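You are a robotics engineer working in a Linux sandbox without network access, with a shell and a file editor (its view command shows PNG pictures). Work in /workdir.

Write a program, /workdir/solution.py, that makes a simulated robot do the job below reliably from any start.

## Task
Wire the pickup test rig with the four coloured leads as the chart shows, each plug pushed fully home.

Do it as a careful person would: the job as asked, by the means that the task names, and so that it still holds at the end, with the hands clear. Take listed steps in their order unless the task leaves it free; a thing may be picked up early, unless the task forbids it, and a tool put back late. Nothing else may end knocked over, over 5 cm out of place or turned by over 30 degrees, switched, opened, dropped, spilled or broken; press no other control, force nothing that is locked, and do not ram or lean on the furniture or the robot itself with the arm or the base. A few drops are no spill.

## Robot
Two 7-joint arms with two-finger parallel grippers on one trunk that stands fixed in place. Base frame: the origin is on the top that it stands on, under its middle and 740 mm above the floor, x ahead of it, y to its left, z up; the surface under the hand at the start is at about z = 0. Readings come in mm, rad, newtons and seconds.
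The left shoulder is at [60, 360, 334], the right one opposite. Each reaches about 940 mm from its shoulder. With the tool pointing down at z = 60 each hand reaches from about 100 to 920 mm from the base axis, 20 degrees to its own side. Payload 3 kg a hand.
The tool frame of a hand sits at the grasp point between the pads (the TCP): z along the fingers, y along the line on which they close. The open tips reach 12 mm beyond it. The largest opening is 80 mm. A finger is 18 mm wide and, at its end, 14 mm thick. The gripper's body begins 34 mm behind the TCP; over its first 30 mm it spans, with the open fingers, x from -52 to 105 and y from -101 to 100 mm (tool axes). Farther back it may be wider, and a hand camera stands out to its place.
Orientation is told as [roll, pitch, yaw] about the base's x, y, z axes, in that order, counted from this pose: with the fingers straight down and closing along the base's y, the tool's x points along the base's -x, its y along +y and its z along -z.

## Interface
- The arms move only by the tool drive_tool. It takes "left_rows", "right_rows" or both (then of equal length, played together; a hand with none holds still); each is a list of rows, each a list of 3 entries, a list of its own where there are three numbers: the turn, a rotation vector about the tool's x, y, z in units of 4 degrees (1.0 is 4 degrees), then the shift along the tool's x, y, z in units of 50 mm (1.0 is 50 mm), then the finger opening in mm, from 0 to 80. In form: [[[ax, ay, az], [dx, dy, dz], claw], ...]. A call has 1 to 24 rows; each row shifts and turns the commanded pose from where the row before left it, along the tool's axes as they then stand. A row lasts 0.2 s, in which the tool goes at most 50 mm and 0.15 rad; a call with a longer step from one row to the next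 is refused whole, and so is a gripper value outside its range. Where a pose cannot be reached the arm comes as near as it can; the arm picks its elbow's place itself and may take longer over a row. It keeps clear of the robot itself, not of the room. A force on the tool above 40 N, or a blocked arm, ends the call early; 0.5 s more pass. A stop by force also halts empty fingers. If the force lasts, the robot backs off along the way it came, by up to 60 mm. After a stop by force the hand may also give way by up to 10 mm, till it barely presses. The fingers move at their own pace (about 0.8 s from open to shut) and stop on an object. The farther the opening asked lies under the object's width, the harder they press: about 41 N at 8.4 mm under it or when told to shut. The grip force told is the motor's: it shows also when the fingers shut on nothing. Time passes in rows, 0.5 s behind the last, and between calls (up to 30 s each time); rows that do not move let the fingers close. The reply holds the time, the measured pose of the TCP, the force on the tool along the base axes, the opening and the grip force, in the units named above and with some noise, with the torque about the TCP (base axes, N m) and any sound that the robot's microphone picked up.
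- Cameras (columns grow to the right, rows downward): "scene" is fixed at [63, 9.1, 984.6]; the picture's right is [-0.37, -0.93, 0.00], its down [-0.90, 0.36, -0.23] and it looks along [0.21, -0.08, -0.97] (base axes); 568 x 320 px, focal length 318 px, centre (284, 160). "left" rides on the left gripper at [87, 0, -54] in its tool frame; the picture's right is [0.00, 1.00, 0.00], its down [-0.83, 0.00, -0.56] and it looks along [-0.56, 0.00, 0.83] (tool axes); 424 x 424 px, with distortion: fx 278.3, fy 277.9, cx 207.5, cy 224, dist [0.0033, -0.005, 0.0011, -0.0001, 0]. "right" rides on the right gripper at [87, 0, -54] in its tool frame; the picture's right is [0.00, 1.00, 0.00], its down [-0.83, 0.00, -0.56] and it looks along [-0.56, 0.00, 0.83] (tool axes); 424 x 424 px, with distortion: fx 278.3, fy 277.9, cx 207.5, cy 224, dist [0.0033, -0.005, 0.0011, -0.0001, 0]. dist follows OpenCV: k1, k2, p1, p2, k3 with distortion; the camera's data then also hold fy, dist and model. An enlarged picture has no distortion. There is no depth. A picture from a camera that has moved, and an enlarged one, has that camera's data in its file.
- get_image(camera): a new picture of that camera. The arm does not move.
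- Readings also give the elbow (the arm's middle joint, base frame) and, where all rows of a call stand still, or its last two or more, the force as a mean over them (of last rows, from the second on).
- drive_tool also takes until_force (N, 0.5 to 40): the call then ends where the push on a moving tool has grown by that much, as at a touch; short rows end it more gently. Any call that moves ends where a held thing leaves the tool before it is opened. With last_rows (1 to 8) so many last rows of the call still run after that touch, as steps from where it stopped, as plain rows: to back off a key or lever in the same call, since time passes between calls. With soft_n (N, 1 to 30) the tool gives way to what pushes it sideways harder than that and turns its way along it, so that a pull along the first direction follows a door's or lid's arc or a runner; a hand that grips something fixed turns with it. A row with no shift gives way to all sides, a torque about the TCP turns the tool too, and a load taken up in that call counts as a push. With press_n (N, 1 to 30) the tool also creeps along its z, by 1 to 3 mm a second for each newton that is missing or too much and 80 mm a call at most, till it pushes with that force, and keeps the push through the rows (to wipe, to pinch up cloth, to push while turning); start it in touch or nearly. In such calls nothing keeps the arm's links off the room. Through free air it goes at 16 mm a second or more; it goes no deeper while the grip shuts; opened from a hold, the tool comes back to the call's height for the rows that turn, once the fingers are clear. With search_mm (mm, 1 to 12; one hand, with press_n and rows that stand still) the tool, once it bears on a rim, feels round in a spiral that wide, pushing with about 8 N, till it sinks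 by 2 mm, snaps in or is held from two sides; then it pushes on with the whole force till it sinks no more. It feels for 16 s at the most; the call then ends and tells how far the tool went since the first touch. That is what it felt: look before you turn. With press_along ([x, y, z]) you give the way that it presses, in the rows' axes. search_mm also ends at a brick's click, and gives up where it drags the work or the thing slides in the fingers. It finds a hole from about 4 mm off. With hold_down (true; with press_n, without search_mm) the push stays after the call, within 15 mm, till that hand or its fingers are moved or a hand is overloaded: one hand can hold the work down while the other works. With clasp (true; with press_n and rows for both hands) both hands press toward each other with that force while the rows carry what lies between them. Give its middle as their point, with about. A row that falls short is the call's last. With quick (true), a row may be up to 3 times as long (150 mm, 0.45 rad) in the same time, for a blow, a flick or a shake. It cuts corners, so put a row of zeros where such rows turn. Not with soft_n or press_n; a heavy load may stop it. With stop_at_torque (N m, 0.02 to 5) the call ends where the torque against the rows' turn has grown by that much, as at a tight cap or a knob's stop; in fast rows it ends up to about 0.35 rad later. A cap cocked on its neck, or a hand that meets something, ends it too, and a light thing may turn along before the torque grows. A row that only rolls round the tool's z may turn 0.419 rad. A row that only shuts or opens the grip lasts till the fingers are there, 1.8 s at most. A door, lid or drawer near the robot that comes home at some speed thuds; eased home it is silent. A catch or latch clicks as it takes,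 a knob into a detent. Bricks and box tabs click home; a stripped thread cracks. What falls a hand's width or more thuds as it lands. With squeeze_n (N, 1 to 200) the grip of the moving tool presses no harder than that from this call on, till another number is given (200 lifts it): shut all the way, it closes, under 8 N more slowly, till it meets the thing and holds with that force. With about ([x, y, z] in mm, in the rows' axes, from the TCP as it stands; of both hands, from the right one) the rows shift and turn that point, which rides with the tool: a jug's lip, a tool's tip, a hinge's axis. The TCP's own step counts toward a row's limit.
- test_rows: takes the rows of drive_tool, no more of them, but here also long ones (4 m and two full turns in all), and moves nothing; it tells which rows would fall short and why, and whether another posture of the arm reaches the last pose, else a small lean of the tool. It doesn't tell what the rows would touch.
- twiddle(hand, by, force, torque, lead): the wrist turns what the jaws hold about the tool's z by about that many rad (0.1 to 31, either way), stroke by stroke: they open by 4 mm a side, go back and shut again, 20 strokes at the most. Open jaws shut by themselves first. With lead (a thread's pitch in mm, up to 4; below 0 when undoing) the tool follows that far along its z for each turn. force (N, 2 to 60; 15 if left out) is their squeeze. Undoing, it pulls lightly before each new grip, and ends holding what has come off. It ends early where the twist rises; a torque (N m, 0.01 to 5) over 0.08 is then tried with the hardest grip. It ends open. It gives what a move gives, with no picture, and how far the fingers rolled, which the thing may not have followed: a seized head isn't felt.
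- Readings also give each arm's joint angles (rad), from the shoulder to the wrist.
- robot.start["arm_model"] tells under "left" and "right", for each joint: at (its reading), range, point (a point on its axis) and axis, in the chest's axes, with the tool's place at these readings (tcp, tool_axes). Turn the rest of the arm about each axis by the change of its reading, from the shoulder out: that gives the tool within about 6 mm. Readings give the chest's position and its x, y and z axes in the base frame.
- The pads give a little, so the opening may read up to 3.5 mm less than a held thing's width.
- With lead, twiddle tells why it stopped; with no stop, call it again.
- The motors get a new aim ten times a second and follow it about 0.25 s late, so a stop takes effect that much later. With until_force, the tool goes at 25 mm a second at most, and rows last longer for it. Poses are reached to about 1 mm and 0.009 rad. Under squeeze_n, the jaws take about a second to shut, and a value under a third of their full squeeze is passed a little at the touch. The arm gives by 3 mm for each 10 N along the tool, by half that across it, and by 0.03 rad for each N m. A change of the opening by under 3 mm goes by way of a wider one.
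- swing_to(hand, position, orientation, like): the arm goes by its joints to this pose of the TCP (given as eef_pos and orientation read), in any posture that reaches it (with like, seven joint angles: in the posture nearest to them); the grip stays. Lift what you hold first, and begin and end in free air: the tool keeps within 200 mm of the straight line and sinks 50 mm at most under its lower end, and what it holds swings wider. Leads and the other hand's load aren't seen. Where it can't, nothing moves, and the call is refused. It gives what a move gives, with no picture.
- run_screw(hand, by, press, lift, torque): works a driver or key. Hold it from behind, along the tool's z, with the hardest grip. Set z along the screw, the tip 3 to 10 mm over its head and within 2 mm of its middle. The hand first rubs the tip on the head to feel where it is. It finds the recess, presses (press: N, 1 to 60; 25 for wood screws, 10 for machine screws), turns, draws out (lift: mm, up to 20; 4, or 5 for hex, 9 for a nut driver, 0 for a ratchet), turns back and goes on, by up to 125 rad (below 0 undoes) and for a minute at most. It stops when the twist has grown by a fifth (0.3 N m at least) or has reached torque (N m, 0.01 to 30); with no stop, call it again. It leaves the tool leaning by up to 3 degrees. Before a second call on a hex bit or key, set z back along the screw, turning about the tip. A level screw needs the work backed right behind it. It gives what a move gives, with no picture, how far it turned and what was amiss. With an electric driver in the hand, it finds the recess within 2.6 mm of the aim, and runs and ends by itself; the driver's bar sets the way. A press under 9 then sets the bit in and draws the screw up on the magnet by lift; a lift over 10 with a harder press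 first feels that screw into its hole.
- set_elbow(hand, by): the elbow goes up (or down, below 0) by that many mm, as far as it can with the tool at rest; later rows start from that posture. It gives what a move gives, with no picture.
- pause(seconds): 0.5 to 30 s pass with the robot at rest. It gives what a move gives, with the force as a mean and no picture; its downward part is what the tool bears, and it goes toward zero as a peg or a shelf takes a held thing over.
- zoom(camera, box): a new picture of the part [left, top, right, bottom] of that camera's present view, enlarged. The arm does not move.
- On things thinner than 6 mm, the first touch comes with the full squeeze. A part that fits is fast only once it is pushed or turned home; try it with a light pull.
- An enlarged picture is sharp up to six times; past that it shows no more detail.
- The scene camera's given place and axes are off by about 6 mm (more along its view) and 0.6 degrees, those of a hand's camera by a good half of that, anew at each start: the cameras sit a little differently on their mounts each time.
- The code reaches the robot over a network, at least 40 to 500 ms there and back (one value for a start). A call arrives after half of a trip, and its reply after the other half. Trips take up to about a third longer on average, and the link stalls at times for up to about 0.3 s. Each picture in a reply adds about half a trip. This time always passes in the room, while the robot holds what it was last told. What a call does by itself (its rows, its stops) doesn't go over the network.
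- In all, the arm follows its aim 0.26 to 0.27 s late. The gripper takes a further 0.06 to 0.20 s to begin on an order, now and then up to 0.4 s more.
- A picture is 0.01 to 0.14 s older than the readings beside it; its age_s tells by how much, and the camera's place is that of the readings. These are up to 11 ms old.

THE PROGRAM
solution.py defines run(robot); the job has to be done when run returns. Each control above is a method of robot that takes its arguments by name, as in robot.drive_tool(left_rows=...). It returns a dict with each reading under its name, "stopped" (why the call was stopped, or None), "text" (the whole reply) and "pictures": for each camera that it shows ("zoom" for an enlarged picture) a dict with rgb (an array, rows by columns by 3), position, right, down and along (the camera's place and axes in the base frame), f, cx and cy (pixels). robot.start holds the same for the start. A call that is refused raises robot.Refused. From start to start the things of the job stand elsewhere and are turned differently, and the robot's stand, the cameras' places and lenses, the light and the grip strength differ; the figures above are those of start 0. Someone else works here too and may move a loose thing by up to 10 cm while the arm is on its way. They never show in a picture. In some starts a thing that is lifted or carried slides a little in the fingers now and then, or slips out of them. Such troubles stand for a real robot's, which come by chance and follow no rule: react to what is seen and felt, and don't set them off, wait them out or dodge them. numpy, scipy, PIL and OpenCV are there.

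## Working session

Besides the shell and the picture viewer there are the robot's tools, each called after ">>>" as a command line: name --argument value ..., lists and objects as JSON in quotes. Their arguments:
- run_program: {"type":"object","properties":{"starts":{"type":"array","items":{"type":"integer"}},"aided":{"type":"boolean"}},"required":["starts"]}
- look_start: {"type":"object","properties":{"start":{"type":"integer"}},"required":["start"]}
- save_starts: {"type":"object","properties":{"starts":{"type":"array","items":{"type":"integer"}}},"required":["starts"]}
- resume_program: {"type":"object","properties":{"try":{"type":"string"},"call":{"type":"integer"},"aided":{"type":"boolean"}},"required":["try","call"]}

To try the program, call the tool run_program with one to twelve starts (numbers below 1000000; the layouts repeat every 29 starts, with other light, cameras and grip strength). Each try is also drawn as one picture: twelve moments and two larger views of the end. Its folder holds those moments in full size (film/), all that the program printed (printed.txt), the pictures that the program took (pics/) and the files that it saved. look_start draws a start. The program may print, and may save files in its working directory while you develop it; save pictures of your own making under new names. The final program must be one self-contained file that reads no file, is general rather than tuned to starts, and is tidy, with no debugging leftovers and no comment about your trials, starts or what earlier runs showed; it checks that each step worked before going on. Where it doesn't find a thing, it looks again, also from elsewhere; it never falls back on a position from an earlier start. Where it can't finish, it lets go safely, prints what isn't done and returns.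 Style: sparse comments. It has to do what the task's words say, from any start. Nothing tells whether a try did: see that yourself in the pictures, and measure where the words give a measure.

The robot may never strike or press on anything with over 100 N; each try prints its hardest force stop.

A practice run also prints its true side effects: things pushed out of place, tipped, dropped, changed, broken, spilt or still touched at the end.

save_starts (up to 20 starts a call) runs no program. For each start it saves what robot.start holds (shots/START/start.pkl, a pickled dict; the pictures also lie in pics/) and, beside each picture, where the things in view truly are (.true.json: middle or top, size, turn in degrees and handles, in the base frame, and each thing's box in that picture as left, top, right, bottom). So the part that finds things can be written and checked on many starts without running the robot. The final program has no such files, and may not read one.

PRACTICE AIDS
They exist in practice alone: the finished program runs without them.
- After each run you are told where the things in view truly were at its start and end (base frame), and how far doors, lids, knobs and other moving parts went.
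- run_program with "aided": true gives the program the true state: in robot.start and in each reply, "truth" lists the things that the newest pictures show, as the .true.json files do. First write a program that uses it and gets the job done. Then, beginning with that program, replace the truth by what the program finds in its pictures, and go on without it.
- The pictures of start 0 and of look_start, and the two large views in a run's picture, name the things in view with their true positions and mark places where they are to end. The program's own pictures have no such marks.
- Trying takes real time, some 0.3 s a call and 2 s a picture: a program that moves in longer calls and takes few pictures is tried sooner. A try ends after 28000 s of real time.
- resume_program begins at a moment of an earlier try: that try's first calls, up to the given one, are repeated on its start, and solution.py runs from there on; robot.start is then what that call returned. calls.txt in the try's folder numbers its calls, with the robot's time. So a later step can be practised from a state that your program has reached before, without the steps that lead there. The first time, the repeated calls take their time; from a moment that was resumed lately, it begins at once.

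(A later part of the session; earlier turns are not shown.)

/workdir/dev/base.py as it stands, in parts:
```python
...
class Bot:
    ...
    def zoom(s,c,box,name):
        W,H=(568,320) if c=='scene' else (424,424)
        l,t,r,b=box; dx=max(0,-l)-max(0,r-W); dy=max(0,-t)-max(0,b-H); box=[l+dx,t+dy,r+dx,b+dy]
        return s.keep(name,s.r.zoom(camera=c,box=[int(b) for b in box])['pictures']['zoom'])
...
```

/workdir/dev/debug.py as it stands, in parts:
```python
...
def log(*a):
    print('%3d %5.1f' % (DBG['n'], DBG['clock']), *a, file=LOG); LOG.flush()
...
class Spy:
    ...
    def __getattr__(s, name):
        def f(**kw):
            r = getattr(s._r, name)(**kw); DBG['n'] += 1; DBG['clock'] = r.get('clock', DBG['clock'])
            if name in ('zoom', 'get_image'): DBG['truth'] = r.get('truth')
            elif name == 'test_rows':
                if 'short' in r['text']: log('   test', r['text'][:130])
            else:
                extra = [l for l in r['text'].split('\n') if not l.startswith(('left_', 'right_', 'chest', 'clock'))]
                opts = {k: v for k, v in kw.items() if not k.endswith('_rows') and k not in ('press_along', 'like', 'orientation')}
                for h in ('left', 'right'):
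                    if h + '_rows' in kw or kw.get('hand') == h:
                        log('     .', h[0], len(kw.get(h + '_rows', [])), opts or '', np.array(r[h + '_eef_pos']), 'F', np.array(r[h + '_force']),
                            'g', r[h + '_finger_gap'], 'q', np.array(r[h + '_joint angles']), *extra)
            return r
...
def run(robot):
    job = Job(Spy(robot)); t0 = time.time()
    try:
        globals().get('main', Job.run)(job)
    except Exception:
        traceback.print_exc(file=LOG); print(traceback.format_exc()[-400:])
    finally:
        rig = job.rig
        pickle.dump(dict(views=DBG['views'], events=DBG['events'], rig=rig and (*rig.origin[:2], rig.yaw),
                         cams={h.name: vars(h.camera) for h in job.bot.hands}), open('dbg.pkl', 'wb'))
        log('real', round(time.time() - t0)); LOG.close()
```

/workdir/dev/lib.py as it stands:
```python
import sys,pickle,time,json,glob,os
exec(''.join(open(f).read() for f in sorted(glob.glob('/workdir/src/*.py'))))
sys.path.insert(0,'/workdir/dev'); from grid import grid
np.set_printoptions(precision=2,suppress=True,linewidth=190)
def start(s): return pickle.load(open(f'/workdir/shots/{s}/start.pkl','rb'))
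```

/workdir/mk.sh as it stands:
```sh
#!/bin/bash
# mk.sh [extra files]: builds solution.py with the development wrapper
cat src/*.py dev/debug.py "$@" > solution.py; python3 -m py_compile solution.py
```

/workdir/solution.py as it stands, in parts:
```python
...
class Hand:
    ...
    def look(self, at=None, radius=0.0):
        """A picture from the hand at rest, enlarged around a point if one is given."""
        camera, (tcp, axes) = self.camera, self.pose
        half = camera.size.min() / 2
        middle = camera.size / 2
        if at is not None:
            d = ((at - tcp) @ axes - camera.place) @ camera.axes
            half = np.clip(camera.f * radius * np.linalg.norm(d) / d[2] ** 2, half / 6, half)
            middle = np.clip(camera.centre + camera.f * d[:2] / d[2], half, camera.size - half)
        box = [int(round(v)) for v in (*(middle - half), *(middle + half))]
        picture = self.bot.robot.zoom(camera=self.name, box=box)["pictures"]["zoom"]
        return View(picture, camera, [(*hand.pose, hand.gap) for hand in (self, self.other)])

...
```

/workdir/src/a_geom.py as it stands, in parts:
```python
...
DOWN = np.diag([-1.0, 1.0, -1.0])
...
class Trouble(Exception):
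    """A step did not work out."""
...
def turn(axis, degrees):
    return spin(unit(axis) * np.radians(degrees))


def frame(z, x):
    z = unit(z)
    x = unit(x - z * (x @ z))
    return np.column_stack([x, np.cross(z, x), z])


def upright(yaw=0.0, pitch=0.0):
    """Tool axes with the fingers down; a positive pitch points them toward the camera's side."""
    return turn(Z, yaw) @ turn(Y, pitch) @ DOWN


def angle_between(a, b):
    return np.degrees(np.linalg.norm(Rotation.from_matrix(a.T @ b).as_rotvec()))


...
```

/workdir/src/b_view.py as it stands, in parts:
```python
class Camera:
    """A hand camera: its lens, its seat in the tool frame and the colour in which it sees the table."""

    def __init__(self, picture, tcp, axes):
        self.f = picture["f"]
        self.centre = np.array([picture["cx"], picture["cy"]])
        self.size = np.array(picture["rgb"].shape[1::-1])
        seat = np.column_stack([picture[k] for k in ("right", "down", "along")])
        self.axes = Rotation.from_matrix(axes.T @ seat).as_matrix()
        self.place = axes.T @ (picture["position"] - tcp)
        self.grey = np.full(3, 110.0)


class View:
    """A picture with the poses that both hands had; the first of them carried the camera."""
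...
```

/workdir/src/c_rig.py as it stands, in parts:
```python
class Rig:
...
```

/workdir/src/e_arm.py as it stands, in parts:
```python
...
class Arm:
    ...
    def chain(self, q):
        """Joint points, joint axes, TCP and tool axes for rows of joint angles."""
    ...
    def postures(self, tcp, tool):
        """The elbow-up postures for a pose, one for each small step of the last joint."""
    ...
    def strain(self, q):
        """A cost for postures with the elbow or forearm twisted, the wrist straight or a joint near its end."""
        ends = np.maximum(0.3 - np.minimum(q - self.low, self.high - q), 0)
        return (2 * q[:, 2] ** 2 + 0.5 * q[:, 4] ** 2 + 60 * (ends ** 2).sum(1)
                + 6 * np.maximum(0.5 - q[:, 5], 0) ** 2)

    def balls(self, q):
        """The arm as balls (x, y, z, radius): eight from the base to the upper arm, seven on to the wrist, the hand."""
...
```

```bash
cd /workdir && cat > src/f_hand.py <<'E'


class Hand:
    def __init__(self, bot, name, side):
        self.bot, self.name, self.side = bot, name, side
        self.claw = float(np.clip(self.gap, 0, 80))
        self.aim = self.pose
        self.arm = Arm(bot.reading, name)
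        self.camera = Camera(bot.reading["pictures"][name], *self.pose)
        self.parking = np.array([420.0, 330 * side, 500]), upright(-110 * side)

    @property
    def pose(self):
        tcp, angles = (self.bot.reading[f"{self.name}_{key}"] for key in ("eef_pos", "orientation"))
        return np.array(tcp, float), Rotation.from_euler("xyz", angles).as_matrix() @ DOWN

    @property
    def joints(self):
        return np.array(self.bot.reading[f"{self.name}_joint angles"])

    @property
    def gap(self):
        return self.bot.reading[f"{self.name}_finger_gap"]

    @property
    def force(self):
        return np.array(self.bot.reading[f"{self.name}_force"])

    @property
    def other(self):
        return self.bot.right if self is self.bot.left else self.bot.left

    def clearance(self, q, other=None):
        other = self.other.joints if other is None else other
        return self.arm.clearance(q, np.vstack([self.other.arm.balls(other[None])[0], POST]), self.bot.rig)

    def posture(self, tcp, axes, near=None, other=None):
        """The cost of the easiest free posture for a pose, and its joint angles."""
        q = self.arm.postures(tcp, axes)
        if not len(q):
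            return np.inf, None
        cost = self.arm.strain(q) + (0 if near is None else 4 * ((q - near) ** 2).sum(1))
        best = np.argsort(cost)[:60:3]
        gap = self.clearance(q[best], other)
        cost = cost[best] + np.where(gap > -5, (np.maximum(18 - gap, 0) / 10) ** 2, np.inf)
        return (cost.min(), q[best][cost.argmin()]) if cost.min() < np.inf else (np.inf, None)

    def route(self, goal):
        """A posture to pass on the way to another one, or None if the straight way is free."""
        start, random = self.joints, np.random.default_rng(0)
        ends = np.array([start, goal])
        margin = min(8, self.clearance(ends).min() - 3)
        floor = self.arm.chain(ends)[2][:, 2].min() - 12
        for spread in np.r_[0, np.linspace(0.1, 0.7, 150)]:
            via = np.clip((start + goal) / 2 + spread * random.normal(size=7), self.arm.low + 0.1, self.arm.high - 0.1)
            path = np.vstack([np.linspace(start, via, 10), np.linspace(via, goal, 10)])
            if self.arm.chain(path)[2][:, 2].min() > floor and self.clearance(path).min() > margin:
                return via if spread else None
        raise Trouble(f"the {self.name} arm has no free way")

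    def swing(self, tcp, axes, like):
        angles = Rotation.from_matrix(axes @ DOWN).as_euler("xyz")
        reply = self.bot.call("swing_to", hand=self.name, position=tcp.tolist(), orientation=angles.tolist(),
                              like=like.tolist())
        self.arrive(reply, (tcp, axes))

    def arrive(self, reply, goal):
        tcp, axes = self.aim = self.pose
        if reply["stopped"]:
            raise Trouble(f"the {self.name} hand was stopped: {reply['stopped']}")
        if np.linalg.norm(tcp - goal[0]) > 9 or angle_between(axes, goal[1]) > 3:
            raise Trouble(f"the {self.name} hand fell short")
        self.aim = goal

    def go(self, tcp, axes, near=None):
        """A move through free air, by the joints."""
        _, goal = self.posture(tcp, axes, near)
        if goal is None:
            raise Trouble(f"the {self.name} arm cannot reach {tcp.round()}")
        via = self.route(goal)
        if via is not None:
            self.swing(*(v[0] for v in self.arm.chain(via[None])[2:]), via)
        self.swing(tcp, axes, goal)

    def edge(self, tcp, axes):
        """A short and exact move in the present posture."""
        self.swing(tcp, axes, self.joints)

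    def park(self):
        if np.linalg.norm(self.pose[0] - self.parking[0]) > 5:
            self.go(*self.parking)

    def still(self, count=1):
        return [[[0, 0, 0], [0, 0, 0], self.claw]] * count

    def drive(self, rows, **options):
        return self.bot.call("drive_tool", **{f"{self.name}_rows": rows}, **options)

    def shift(self, by, step=30.0, until_force=None):
        """A straight move; tells whether a touch ended it."""
        tcp, axes = self.aim
        count = int(np.clip(np.ceil(np.linalg.norm(by) / step), 1, 24))
        rows = [[[0, 0, 0], (by @ axes / 50 / count).tolist(), self.claw]] * count
        reply = self.drive(rows, **({"until_force": until_force} if until_force else {}))
        if until_force and reply["stopped"]:
            self.aim = self.pose
            return True
        self.arrive(reply, (tcp + by, axes))
        return False

    def set_claw(self, gap):
        self.claw = float(gap)
        self.drive(self.still())

    def look(self, at=None, radius=0.0):
        """A picture from the hand at rest, enlarged around a point if one is given."""
        camera, (tcp, axes) = self.camera, self.pose
        half = camera.size.min() / 2
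        middle = camera.size / 2
        if at is not None:
            d = ((at - tcp) @ axes - camera.place) @ camera.axes
            half = np.clip(camera.f * radius * np.linalg.norm(d) / d[2] ** 2, half / 6, half)
            middle = np.clip(camera.centre + camera.f * d[:2] / d[2], half, camera.size - half)
        box = [int(round(v)) for v in (*(middle - half), *(middle + half))]
        picture = self.bot.robot.zoom(camera=self.name, box=box)["pictures"]["zoom"]
        return View(picture, camera, [(*camera.carrier(picture), self.gap), (*self.other.pose, self.other.gap)])

    def aiming(self, target, distance, axes):
        """The pose from which the camera looks straight at a point."""
        return target - axes @ (distance * self.camera.axes[:, 2] + self.camera.place), axes


class Bot:
    def __init__(self, robot):
        self.robot, self.reading, self.rig = robot, robot.start, None
        self.left, self.right = Hand(self, "left", 1), Hand(self, "right", -1)
        self.hands = [self.left, self.right]

    def call(self, tool, **arguments):
        try:
            self.reading = getattr(self.robot, tool)(**arguments)
        except self.robot.Refused as refusal:
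            raise Trouble(f"{tool} was refused: {refusal}") from None
        return self.reading

    def rest(self):
        self.call("pause", seconds=0.5)
E
python3 - <<'E'
import re
p='/workdir/src/b_view.py'; s=open(p).read()
s=s.replace('''        seat = np.column_stack([picture[k] for k in ("right", "down", "along")])
        self.axes = Rotation.from_matrix(axes.T @ seat).as_matrix()
        self.place = axes.T @ (picture["position"] - tcp)
        self.grey = np.full(3, 110.0)
''','''        self.place, self.axes = self.given = axes.T @ (picture["position"] - tcp), axes.T @ picture_axes(picture)
        self.grey = np.full(3, 110.0)

    def carrier(self, picture):
        """The pose that the hand had for a picture."""
        axes = picture_axes(picture) @ self.given[1].T
        return picture["position"] - axes @ self.given[0], axes
''').replace('''class Camera:''','''def picture_axes(picture):
    return Rotation.from_matrix(np.column_stack([picture[k] for k in ("right", "down", "along")])).as_matrix()


class Camera:''')
open(p,'w').write(s)
p='/workdir/dev/debug.py'; s=open(p).read()
s=s.replace("""extra = [l for l in r['text'].split('\\n') if not l.startswith(('left_', 'right_', 'chest', 'clock'))]""","""extra = [l.split('; the commanded')[0][:150] for l in r['text'].split('\\n') if not l.startswith(('left_', 'right_', 'chest', 'clock', 'stops so', 'hardest press')) and 'joints allow' not in l]""")
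s=s.replace("k not in ('press_along', 'like', 'orientation')}","k not in ('press_along', 'like', 'orientation', 'hand', 'position')}\n                if 'position' in kw: opts = 'swing err %s' % (np.array(r[kw['hand'] + '_eef_pos']) - kw['position'])")
s=s.replace("rig = job.rig","rig = job.bot.rig")
open(p,'w').write(s)
E
cat > dev/m3.py <<'E'
def main(job):
    bot=job.bot; t0=time.time()
    for hand in bot.hands: hand.park()
    def watch(hand,n=3):
        log('goal',hand.aim[0],'err',hand.pose[0]-hand.aim[0],'%.2f'%angle_between(hand.pose[1],hand.aim[1]))
        for i in range(n):
            bot.rest(); log('      err',hand.pose[0]-hand.aim[0],'%.2f'%angle_between(hand.pose[1],hand.aim[1]))
    for hand in bot.hands:
        s=hand.side
        hand.go(np.array([300.,-40*s,150]),upright(-90*s)); watch(hand,1)
        v=hand.look(); log('carrier',v.tcp-hand.pose[0],'%.3f'%angle_between(v.tool,hand.pose[1]))
        hand.edge(np.array([303.,-42*s,90]),upright(-90*s)); watch(hand,1)
        hand.edge(np.array([304.,-43*s,88]),upright(-90*s)); watch(hand,1)
        hand.shift(-25*Z,step=4,until_force=4); watch(hand,2)
        hand.shift(80*Z); watch(hand,3)
        hand.shift(40*X); watch(hand,3)
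        hand.edge(*hand.aim); watch(hand,1)
        hand.park()
    print('real',round(time.time()-t0),'sim',DBG['clock'])
E
./mk.sh dev/m3.py
```

```text
(no output)
```

>>> run_program --starts '[0,3,7]'

```text
start 0: the program ran to its end; ended at 57 s after 44 calls; force stops 0; side effects: none; picture: runs/013_start0/film.png
truly, at the start (base frame, mm): red patch lead middle [102.0, 62.0, 3.0]; red jack plug middle [156.0, -63.0, 7.0], turned -141.0 degrees; red jack plug middle [190.0, -42.0, 7.0], turned 9.0 degrees; yellow patch lead middle [330.0, 149.0, 3.0]; yellow jack plug middle [279.0, 22.0, 7.0], turned 173.0 degrees; yellow jack plug middle [318.0, 12.0, 7.0], turned 179.0 degrees; blue patch lead middle [281.0, -370.0, 5.0]; blue jack plug middle [206.0, -256.0, 7.0], turned 28.0 degrees; blue jack plug middle [238.0, -239.0, 7.0], turned 24.0 degrees; white patch lead middle [283.0, -360.0, 6.0]; white jack plug middle [283.0, -230.0, 8.0], turned 172.0 degrees; white jack plug middle [316.0, -227.0, 7.0], turned 161.0 degrees; wiring chart middle [612.0, -164.0, 133.0], turned -91.0 degrees
truly, at the end (base frame, mm): red patch lead middle [102.0, 62.0, 3.0]; red jack plug middle [156.0, -63.0, 7.0], turned -141.0 degrees; red jack plug middle [190.0, -42.0, 7.0], turned 9.0 degrees; yellow patch lead middle [330.0, 149.0, 3.0]; yellow jack plug middle [279.0, 22.0, 7.0], turned 173.0 degrees; yellow jack plug middle [318.0, 12.0, 7.0], turned 179.0 degrees; blue patch lead middle [281.0, -370.0, 5.0]; blue jack plug middle [206.0, -256.0, 7.0], turned 28.0 degrees; blue jack plug middle [238.0, -239.0, 7.0], turned 24.0 degrees; white patch lead middle [283.0, -360.0, 6.0]; white jack plug middle [283.0, -230.0,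 8.0], turned 172.0 degrees; white jack plug middle [316.0, -227.0, 7.0], turned 161.0 degrees
real 57 sim 57.2

start 3: the program ran to its end; ended at 61 s after 44 calls; force stops 0; side effects: none; picture: runs/013_start3/film.png
truly, at the start (base frame, mm): red patch lead middle [269.0, 145.0, 5.0]; red jack plug middle [201.0, 28.0, 7.0], turned -24.0 degrees; red jack plug middle [237.0, 11.0, 7.0], turned -18.0 degrees; yellow patch lead middle [274.0, 163.0, 5.0]; yellow jack plug middle [304.0, 28.0, 7.0], turned -174.0 degrees; yellow jack plug middle [339.0, 46.0, 7.0], turned -158.0 degrees; blue patch lead middle [211.0, -366.0, 3.0]; blue jack plug middle [196.0, -229.0, 7.0], turned -11.0 degrees; blue jack plug middle [236.0, -231.0, 7.0], turned -17.0 degrees; white patch lead middle [351.0, -268.0, 3.0]; white jack plug middle [299.0, -153.0, 7.0], turned 30.0 degrees; white jack plug middle [333.0, -131.0, 7.0], turned 25.0 degrees; wiring chart middle [615.0, -77.0, 133.0], turned -91.0 degrees
truly, at the end (base frame, mm): red patch lead middle [269.0, 145.0, 5.0]; red jack plug middle [201.0, 28.0, 7.0], turned -24.0 degrees; red jack plug middle [237.0, 11.0, 7.0], turned -18.0 degrees; yellow patch lead middle [274.0, 163.0, 5.0]; yellow jack plug middle [304.0, 28.0, 7.0], turned -174.0 degrees; yellow jack plug middle [339.0, 46.0, 7.0], turned -158.0 degrees; blue patch lead middle [211.0, -366.0, 3.0]; blue jack plug middle [196.0, -229.0, 7.0], turned -11.0 degrees; blue jack plug middle [236.0, -231.0, 7.0], turned -17.0 degrees; white patch lead middle [351.0, -268.0, 3.0]; white jack plug middle [299.0, -153.0, 7.0], turned 30.0 degrees; white jack plug middle [333.0, -131.0, 7.0], turned 25.0 degrees
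real 57 sim 60.5

start 7: the program ran to its end; ended at 61 s after 44 calls; force stops 0; side effects: none; picture: runs/013_start7/film.png
truly, at the start (base frame, mm): red patch lead middle [63.0, 94.0, 3.0]; red jack plug middle [110.0, -35.0, 7.0], turned -145.0 degrees; red jack plug middle [145.0, -16.0, 7.0], turned 5.0 degrees; yellow patch lead middle [198.0, 126.0, 3.0]; yellow jack plug middle [257.0, 3.0, 7.0], turned -139.0 degrees; yellow jack plug middle [290.0, 25.0, 7.0], turned -133.0 degrees; blue patch lead middle [194.0, -340.0, 3.0]; blue jack plug middle [176.0, -204.0, 7.0], turned -9.0 degrees; blue jack plug middle [216.0, -204.0, 7.0], turned -15.0 degrees; white patch lead middle [268.0, -308.0, 3.0]; white jack plug middle [264.0, -171.0, 7.0], turned -14.0 degrees; white jack plug middle [304.0, -176.0, 7.0], turned -14.0 degrees; wiring chart middle [547.0, -165.0, 133.0], turned -95.0 degrees
truly, at the end (base frame, mm): red patch lead middle [63.0, 94.0, 3.0]; red jack plug middle [110.0, -35.0, 7.0], turned -145.0 degrees; red jack plug middle [145.0, -16.0, 7.0], turned 5.0 degrees; yellow patch lead middle [198.0, 126.0, 3.0]; yellow jack plug middle [257.0, 3.0, 7.0], turned -139.0 degrees; yellow jack plug middle [290.0, 25.0, 7.0], turned -133.0 degrees; blue patch lead middle [194.0, -340.0, 3.0]; blue jack plug middle [176.0, -204.0, 7.0], turned -9.0 degrees; blue jack plug middle [216.0, -204.0, 7.0], turned -15.0 degrees; white patch lead middle [268.0, -308.0, 3.0]; white jack plug middle [264.0, -171.0, 7.0], turned -14.0 degrees; white jack plug middle [304.0, -176.0, 7.0], turned -14.0 degrees
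real 60 sim 60.6
```

```bash
cd /workdir; d=$(ls -d runs/*_start0 | tail -1); cut -c1-200 $d/log.txt; ls -l --time-style=full-iso runs/013*/log.txt runs/013*/solution.py
```

```text
  1   3.9      . l 0 swing err [-0.1 -0.2 -0.5] [419.9 329.8 499.5] F [1.  0.1 0. ] g 80.3 q [ 0.  -0.6  0.   2.2  0.   1.5 -1.9]
  2   7.3      . r 0 swing err [0.1 0.2 0.2] [ 420.1 -329.8  500.2] F [ 0.6 -0.6 -0.7] g 79.8 q [ 0.  -0.6  0.   2.2  0.   1.5 -1.9]
  3   9.9      . l 0 swing err [-0.5 -0.1  0.5] [299.5 -40.1 150.5] F [ 0.1 -0.4 -0.1] g 80.3 q [ 1.   0.1  0.   2.5 -0.   0.5 -0.5]
  3   9.9 goal [300. -40. 150.] err [-0.5 -0.1  0.5] 0.34
  4  11.0       err [-0.3  0.1  0.6] 0.30
  5  11.0    look left main x1.0
  5  11.0 carrier [ 1.4  1.1 -0.1] 0.093
  6  12.1      . l 0 swing err [-0.3  0.   0.3] [302.7 -42.   90.3] F [ 0.2 -0.3  0. ] g 80.3 q [ 1.   0.2  0.   2.5 -0.   0.4 -0.5]
  6  12.1 goal [303. -42.  90.] err [-0.3  0.   0.3] 0.27
  7  13.2       err [-0.2  0.   0.4] 0.30
  8  14.0      . l 0 swing err [0.4 0.4 0. ] [304.4 -42.6  88. ] F [0.2 0.  0.2] g 80.3 q [ 1.   0.3  0.   2.5 -0.   0.4 -0.5]
  8  14.0 goal [304. -43.  88.] err [0.4 0.4 0. ] 0.30
  9  15.1       err [0.2 0.5 0.1] 0.30
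 10  17.1      . l 7 {'until_force': 4} [304.2 -43.2  62.4] F [-0.2  0.2 -0.7] g 80.3 q [ 1.   0.3  0.   2.5 -0.   0.3 -0.5]
 10  17.1 goal [304. -43.  63.] err [ 0.2 -0.2 -0.6] 0.30
 11  18.2       err [ 0.2 -0.2 -0.6] 0.30
 12  19.2       err [ 0.2 -0.2 -0.6] 0.30
 13  20.4      . l 3  [303.9 -41.4 141.3] F [ 0.4  0.7 -0.6] g 80.3 q [ 1.   0.1  0.   2.5 -0.   0.5 -0.5]
 13  20.4 goal [304. -43. 143.] err [-0.1  1.6 -1.7] 0.36
 14  21.5       err [ 0.1  1.3 -2.1] 0.30
 15  22.6       err [ 0.1  1.3 -2. ] 0.30
 16  23.6       err [ 0.1  1.3 -2.1] 0.30
 17  24.6      . l 2  [343.9 -42.  140.9] F [-0.8  0.4 -0.5] g 80.3 q [ 0.9  0.2  0.   2.4 -0.   0.5 -0.6]
 17  24.6 goal [344. -43. 143.] err [-0.1  1.  -2.1] 0.20
 18  25.7       err [-0.4  0.9 -1.9] 0.30
 19  26.8       err [-0.4  0.9 -2. ] 0.30
 20  27.8       err [-0.4  0.9 -2. ] 0.30
 21  28.7      . l 0 swing err [ 0.2 -0.2  0. ] [344.2 -43.2 143. ] F [-0.5  0.1  0.8] g 80.3 q [ 0.9  0.2  0.   2.4 -0.   0.6 -0.6]
 21  28.7 goal [344. -43. 143.] err [ 0.2 -0.2  0. ] 0.30
 22  29.7       err [ 0.2 -0.1 -0.1] 0.30
 23  32.2      . l 0 swing err [-0.7  0.   0. ] [419.3 330.  500. ] F [ 0.1  0.2 -0.2] g 80.3 q [ 0.  -0.6  0.   2.2  0.   1.5 -1.9]
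 24  34.9      . r 0 swing err [-0.3  0.  -0.4] [299.7  40.  149.6] F [ 0.5 -0.1  0.3] g 79.8 q [ 1.1  0.1 -0.   2.5  0.   0.6 -0.5]
 24  34.9 goal [300.  40. 150.] err [-0.3  0.  -0.4] 0.29
 25  35.9       err [-0.2  0.  -0.3] 0.21
 26  35.9    look right main x1.0
 26  35.9 carrier [-1.5 -0.1 -0.1] 0.073
 27  37.1      . r 0 swing err [-0.1 -0.1  0.4] [302.9  41.9  90.4] F [-0.6 -0.8  0.2] g 79.8 q [ 1.   0.2 -0.   2.5  0.   0.4 -0.6]
 27  37.1 goal [303.  42.  90.] err [-0.1 -0.1  0.4] 0.15
 28  38.2       err [-0.2  0.   0.1] 0.01
 29  39.0      . r 0 swing err [ 0.3 -0.4 -0.1] [304.3  42.6  87.9] F [0.  0.3 0.4] g 79.8 q [ 1.   0.3 -0.   2.5  0.   0.4 -0.6]
 29  39.0 goal [304.  43.  88.] err [ 0.3 -0.4 -0.1] 0.15
 30  40.1       err [ 0.2 -0.5 -0.1] 0.01
 31  42.1      . r 7 {'until_force': 4} [303.3  43.9  62.7] F [ 0.2  0.1 -0.8] g 79.8 q [ 1.   0.3 -0.   2.5  0.   0.3 -0.6]
 31  42.1 goal [304.  43.  63.] err [-0.7  0.9 -0.3] 0.01
 32  43.1       err [-0.7  0.8 -0.1] 0.01
 33  44.2       err [-0.6  0.8 -0.2] 0.01
 34  45.4      . r 3  [303.4  43.3 144.4] F [-0.4 -0.6  0.2] g 79.8 q [ 1.   0.1  0.   2.5  0.   0.5 -0.5]
 34  45.4 goal [304.  43. 143.] err [-0.6  0.3  1.4] 0.10
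 35  46.5       err [-0.6  0.5  1.5] 0.10
 36  47.5       err [-0.6  0.6  1.6] 0.10
 37  48.6       err [-0.6  0.5  1.5] 0.10
 38  49.6      . r 2  [342.9  42.1 144.2] F [0.  0.3 0.2] g 79.8 q [ 1.   0.2 -0.   2.4  0.   0.6 -0.6]
 38  49.6 goal [344.  43. 143.] err [-1.1 -0.9  1.2] 0.15
 39  50.7       err [-1.4 -0.9  1.4] 0.01
 40  51.7       err [-1.4 -0.9  1.4] 0.01
 41  52.8       err [-1.4 -0.9  1.4] 0.01
 42  53.6      . r 0 swing err [ 0.2 -0.1  0.1] [344.2  42.9 143.1] F [-0.4  0.4  1. ] g 79.8 q [ 1.   0.2 -0.   2.4  0.   0.6 -0.6]
 42  53.6 goal [344.  43. 143.] err [ 0.2 -0.1  0.1] 0.10
 43  54.7       err [ 0.2 -0.1  0.1] 0.01
 44  57.2      . r 0 swing err [ 0.4 -0.2  0.1] [ 420.4 -330.2  500.1] F [-0.4 -0.8 -0.2] g 79.8 q [ 0.  -0.6  0.   2.2  0.   1.5 -1.9]
 44  57.2 real 57
-rw-r--r-- 1 agent agent  4243 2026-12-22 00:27:15.622410948 +0000 runs/013_start0/log.txt
-rw-r--r-- 1 agent agent 46322 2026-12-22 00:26:16.407823941 +0000 runs/013_start0/solution.py
-rw-r--r-- 1 agent agent  4237 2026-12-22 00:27:16.419403427 +0000 runs/013_start3/log.txt
-rw-r--r-- 1 agent agent 46322 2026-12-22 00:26:16.240097072 +0000 runs/013_start3/solution.py
-rw-r--r-- 1 agent agent  4243 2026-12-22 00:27:18.645778976 +0000 runs/013_start7/log.txt
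-rw-r--r-- 1 agent agent 46322 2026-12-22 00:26:15.828009318 +0000 runs/013_start7/solution.py
```

```bash
cd /workdir && python3 - <<'E'
p='/workdir/src/b_view.py'; s=open(p).read()
s=s.replace('''        self.place, self.axes = self.given = axes.T @ (picture["position"] - tcp), axes.T @ picture_axes(picture)
        self.grey = np.full(3, 110.0)

    def carrier(self, picture):
        """The pose that the hand had for a picture."""
        axes = picture_axes(picture) @ self.given[1].T
        return picture["position"] - axes @ self.given[0], axes
''','''        seat = np.column_stack([picture[k] for k in ("right", "down", "along")])
        self.axes = Rotation.from_matrix(axes.T @ seat).as_matrix()
        self.place = axes.T @ (picture["position"] - tcp)
        self.grey = np.full(3, 110.0)
''').replace('''def picture_axes(picture):
    return Rotation.from_matrix(np.column_stack([picture[k] for k in ("right", "down", "along")])).as_matrix()


''','')
open(p,'w').write(s)
p='/workdir/src/f_hand.py'; s=open(p).read()
s=s.replace("[(*camera.carrier(picture), self.gap), (*self.other.pose, self.other.gap)]","[(*hand.pose, hand.gap) for hand in (self, self.other)]")
open(p,'w').write(s)
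E
cat > dev/t12.py <<'E'
exec(open('dev/lib.py').read())
for s in range(0,31):
    st=start(s); print(s,*[f"{np.round(st[h+'_eef_pos'])} {np.round(st[h+'_orientation'],1)} {st[h+'_finger_gap']:.0f}" for h in('left','right')], np.round(st['chest position']))
class R: Refused=Exception
R.start=start(0); bot=Bot(R); bot.rig=Rig(410,-70,0)
park=np.array([.06,-.61,0,2.22,0,1.53,-1.85])
def cfg(side,a,psi,rho):
    G=turn(Z,psi*side)@turn(Y,rho)@upright(-90*side,-a); ap=turn(G[:,1],-23)@G[:,0]
    return G,frame(ap,G[:,2]),ap
for giver in bot.hands:
  for hx in (230,280):
    for hy in (-220,-150,-70,10,80):
        H=np.array([hx,hy,190.]); res=[]
        for a,psi,rho in itertools.product((15,30,45),(-30,0,30),(0,15,30)):
            G,T,ap=cfg(giver.side,a,psi,rho); c1,q1=giver.posture(H,G,other=park)
            if q1 is None: continue
            c2,q2=giver.other.posture(H+5.5*G[:,2]-42*G[:,0]-60*ap,T,other=q1)
            if q2 is not None: res.append((round(c1+c2,1),a,psi,rho,q1,q2))
        res.sort(key=lambda r:r[0]); print(giver.name,H[:2],[r[:4] for r in res[:4]],*(res[0][4:] if res else []))
E
python3 dev/t12.py 2>&1 | sed 's/np.float64//g'
```

```text
0 [601.  92. 315.] [0. 0. 0.] 80 [ 475. -342.  351.] [0. 0. 0.] 80 [  0.  -0. 334.]
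1 [526.  28. 326.] [0. 0. 0.] 80 [ 494. -447.  262.] [0. 0. 0.] 80 [ -0.  -0. 334.]
2 [558.  42. 310.] [ 0. -0.  0.] 80 [ 373. -371.  310.] [-0.  0.  0.] 80 [  0.   0. 334.]
3 [646.  71. 276.] [0. 0. 0.] 80 [ 422. -336.  291.] [0. 0. 0.] 80 [  0.  -0. 334.]
4 [556.  69. 280.] [0. 0. 0.] 80 [ 403. -402.  282.] [0. 0. 0.] 80 [ -0.   0. 334.]
5 [573.  26. 316.] [ 0. -0.  0.] 80 [ 475. -364.  350.] [-0.  0.  0.] 80 [  0.  -0. 334.]
6 [583.  -4. 289.] [0. 0. 0.] 80 [ 499. -455.  331.] [0. 0. 0.] 80 [ -0.  -0. 334.]
7 [576.  19. 278.] [0. 0. 0.] 80 [ 455. -361.  262.] [0. 0. 0.] 80 [ -0.   0. 334.]
8 [555.  73. 363.] [0. 0. 0.] 80 [ 562. -379.  338.] [0. 0. 0.] 80 [  0.  -0. 334.]
9 [690.  47. 290.] [0. 0. 0.] 80 [ 458. -408.  358.] [0. 0. 0.] 80 [  0.   0. 334.]
10 [633.  96. 284.] [0. 0. 0.] 80 [ 403. -399.  267.] [0. 0. 0.] 80 [ -0.  -0. 334.]
11 [553.  84. 353.] [0. 0. 0.] 80 [ 424. -316.  277.] [0. 0. 0.] 80 [  0.   0. 334.]
12 [557.  60. 304.] [0. 0. 0.] 80 [ 482. -348.  313.] [0. 0. 0.] 80 [ -0.   0. 334.]
13 [606.  45. 305.] [0. 0. 0.] 80 [ 470. -336.  309.] [0. 0. 0.] 80 [  0.  -0. 334.]
14 [484.  36. 331.] [0. 0. 0.] 80 [ 446. -417.  326.] [0. 0. 0.] 80 [  0.   0. 334.]
15 [556.  70. 361.] [0. 0. 0.] 80 [ 477. -359.  287.] [0. 0. 0.] 80 [ -0.  -0. 334.]
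16 [556. -63. 293.] [0. 0. 0.] 80 [ 353. -444.  355.] [0. 0. 0.] 80 [ -0.   0. 334.]
17 [602.  -1. 273.] [0. 0. 0.] 80 [ 320. -364.  354.] [0. 0. 0.] 80 [  0.   0. 334.]
18 [556. 110. 333.] [0. 0. 0.] 80 [ 517. -433.  268.] [0. 0. 0.] 80 [  0.  -0. 334.]
19 [621.  94. 311.] [0. 0. 0.] 80 [ 478. -377.  337.] [-0.  0.  0.] 80 [  0.   0. 334.]
20 [579.  92. 288.] [0. 0. 0.] 80 [ 444. -341.  260.] [0. 0. 0.] 80 [ -0.   0. 334.]
21 [554.  82. 322.] [0. 0. 0.] 80 [ 548. -370.  313.] [0. 0. 0.] 80 [  0.   0. 334.]
22 [570.  60. 315.] [0. 0. 0.] 80 [ 500. -361.  272.] [0. 0. 0.] 80 [  0.  -0. 334.]
23 [553.  84. 325.] [0. 0. 0.] 80 [ 403. -401.  281.] [0. 0. 0.] 80 [ -0.   0. 334.]
24 [631. 122. 275.] [0. 0. 0.] 80 [ 445. -307.  273.] [0. 0. 0.] 80 [ -0.   0. 334.]
25 [629. -41. 270.] [0. 0. 0.] 80 [ 491. -459.  289.] [0. 0. 0.] 80 [ -0.  -0. 334.]
26 [539.   3. 339.] [0. 0. 0.] 80 [ 394. -411.  329.] [0. 0. 0.] 80 [  0.   0. 334.]
27 [517.  16. 292.] [0. 0. 0.] 80 [ 505. -354.  279.] [0. 0. 0.] 80 [ -0.  -0. 334.]
28 [558.  51. 300.] [0. 0. 0.] 80 [ 499. -398.  319.] [0. 0. 0.] 80 [ -0.   0. 334.]
29 [594.  33. 323.] [0. 0. 0.] 80 [ 559. -420.  356.] [0. 0. 0.] 80 [  0.   0. 334.]
30 [564.  92. 283.] [0. 0. 0.] 80 [ 503. -445.  274.] [0. 0. 0.] 80 [ -0.  -0. 334.]
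left [ 230. -220.] [((0.5), 15, 30, 15), ((0.6), 15, 30, 30), ((1.8), 15, 30, 0), ((2.4), 30, 30, 30)] [ 1.26  0.26  0.03  2.22  0.49  0.38 -0.16] [-0.14 -0.35 -0.02  2.79  0.53  1.51 -2.39]
left [ 230. -150.] [((0.9), 15, 30, 30), ((1.0), 15, 30, 15), ((2.0), 30, 30, 30), ((2.4), 45, 0, 30)] [ 0.99  0.12  0.22  2.39  1.06  0.49 -0.7 ] [ 0.16 -0.21 -0.06  2.7   0.63  1.51 -2.06]
left [230. -70.] [((1.0), 15, 30, 15), ((1.4), 15, 30, 30), ((2.6), 30, 30, 30), ((2.9), 15, 30, 0)] [ 1.14 -0.07  0.09  2.66  0.71  0.32 -0.44] [ 0.34 -0.32 -0.02  2.79  0.88  1.29 -2.17]
left [230.  10.] [((1.6), 15, 30, 30), ((1.9), 30, 0, 30), ((2.0), 15, 30, 15), ((2.7), 30, 30, 30)] [ 1.13 -0.25 -0.11  2.81  1.07  0.56 -0.88] [ 0.81 -0.08 -0.29  2.57  0.93  1.31 -1.88]
left [230.  80.] [((1.3), 45, -30, 30), ((2.5), 45, -30, 15), ((3.0), 30, 0, 30), ((3.3), 30, -30, 30)] [ 0.79 -0.17 -0.17  2.76  0.9   1.17 -1.88] [ 1.05 -0.42 -0.    2.8   1.02  0.57 -0.73]
left [ 280. -220.] [((0.3), 15, 30, 15), ((0.4), 15, 30, 0), ((0.8), 15, 30, 30), ((0.9), 30, 0, 30)] [ 1.15  0.31  0.06  2.15  0.48  0.43 -0.23] [-0.18 -0.2   0.04  2.64  0.56  1.51 -2.39]
left [ 280. -150.] [((0.5), 15, 30, 15), ((0.6), 15, 30, 0), ((0.7), 15, 30, 30), ((1.3), 30, 0, 30)] [ 1.12  0.15  0.05  2.36  0.59  0.39 -0.37] [ 0.11 -0.21 -0.06  2.67  0.69  1.42 -2.28]
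left [280. -70.] [((0.9), 15, 30, 0), ((1.2), 15, 30, 15), ((1.2), 30, 0, 30), ((2.7), 15, 0, 30)] [ 1.23 -0.03 -0.13  2.62 -0.05  0.29  0.1 ] [ 0.33 -0.31 -0.06  2.78  0.95  1.19 -2.42]
left [280.  10.] [((1.0), 15, 30, 15), ((1.1), 30, 0, 30), ((1.4), 15, 30, 30), ((1.6), 15, 30, 0)] [ 1.01 -0.2   0.    2.78  0.73  0.4  -0.66] [ 0.73 -0.1  -0.24  2.57  0.97  1.2  -2.1 ]
left [280.  80.] [((0.8), 45, -30, 15), ((1.0), 45, -30, 30), ((1.3), 30, 0, 30), ((1.5), 15, 0, 30)] [ 0.77 -0.18 -0.19  2.74  0.95  1.03 -2.1 ] [ 1.07 -0.38 -0.02  2.76  0.6   0.42 -0.44]
right [ 230. -220.] [((2.5), 45, -30, 30), ((4.1), 30, -30, 30), ((5.3), 45, -30, 15), ((7.3), 15, 0, 30)] [ 0.02 -0.34  0.19  2.9   0.65  1.39 -2.1 ] [ 1.37 -0.04 -0.15  2.43  1.05  0.47 -0.62]
right [ 230. -150.] [((1.7), 45, -30, 30), ((2.7), 30, -30, 30), ((3.9), 45, -30, 15), ((4.7), 15, 0, 30)] [ 0.28 -0.27  0.15  2.85  0.81  1.29 -1.99] [ 1.15 -0.22 -0.    2.62  1.06  0.51 -0.7 ]
right [230. -70.] [((1.4), 45, -30, 30), ((2.6), 30, 0, 30), ((2.6), 45, -30, 15), ((3.9), 30, -30, 30)] [ 0.73 -0.15 -0.08  2.74  0.94  1.17 -1.88] [ 1.04 -0.45 -0.01  2.82  1.01  0.58 -0.73]
right [230.  10.] [((1.1), 15, 30, 30), ((1.3), 15, 30, 15), ((2.1), 30, 30, 30), ((2.2), 30, 0, 30)] [ 1.08 -0.2  -0.02  2.76  1.11  0.56 -0.88] [ 0.33 -0.1   0.15  2.6   0.92  1.36 -1.92]
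right [230.  80.] [((1.1), 15, 30, 15), ((1.1), 15, 30, 30), ((2.9), 15, 30, 0), ((3.2), 30, 30, 30)] [ 1.36 -0.05 -0.13  2.63  0.68  0.31 -0.41] [ 0.37 -0.33 -0.08  2.8   0.84  1.3  -2.17]
right [ 280. -220.] [((1.9), 45, -30, 30), ((2.6), 15, 0, 30), ((2.8), 45, -30, 15), ((3.1), 30, 0, 30)] [ 0.23 -0.18 -0.06  2.75  0.57  1.36 -2.06] [ 0.33  0.02  0.77  2.35  0.99  0.54 -0.66]
right [ 280. -150.] [((0.9), 45, -30, 30), ((1.1), 45, -30, 15), ((2.1), 30, -30, 30), ((2.8), 30, 0, 30)] [ 0.29 -0.14  0.07  2.71  0.74  1.3  -1.99] [ 1.23 -0.15 -0.2   2.54  0.99  0.56 -0.73]
right [280. -70.] [((0.8), 45, -30, 15), ((1.2), 30, 0, 30), ((1.3), 15, 0, 30), ((1.7), 15, 30, 30)] [ 0.71 -0.16 -0.1   2.73  0.98  1.03 -2.1 ] [ 1.02 -0.4   0.03  2.78  0.63  0.44 -0.48]
right [280.  10.] [((0.8), 15, 30, 15), ((1.1), 15, 30, 0), ((1.4), 30, 0, 30), ((1.5), 15, 30, 30)] [ 1.06 -0.16 -0.03  2.73  0.72  0.39 -0.62] [ 0.32 -0.12  0.11  2.59  0.96  1.25 -2.14]
right [280.  80.] [((1.2), 15, 30, 30), ((1.4), 45, 0, 30), ((1.7), 30, 0, 30), ((1.9), 15, 30, 0)] [ 1.41  0.03 -0.38  2.5   1.06  0.6  -0.84] [ 0.03 -0.04  0.23  2.51  0.76  1.47 -1.99]
```

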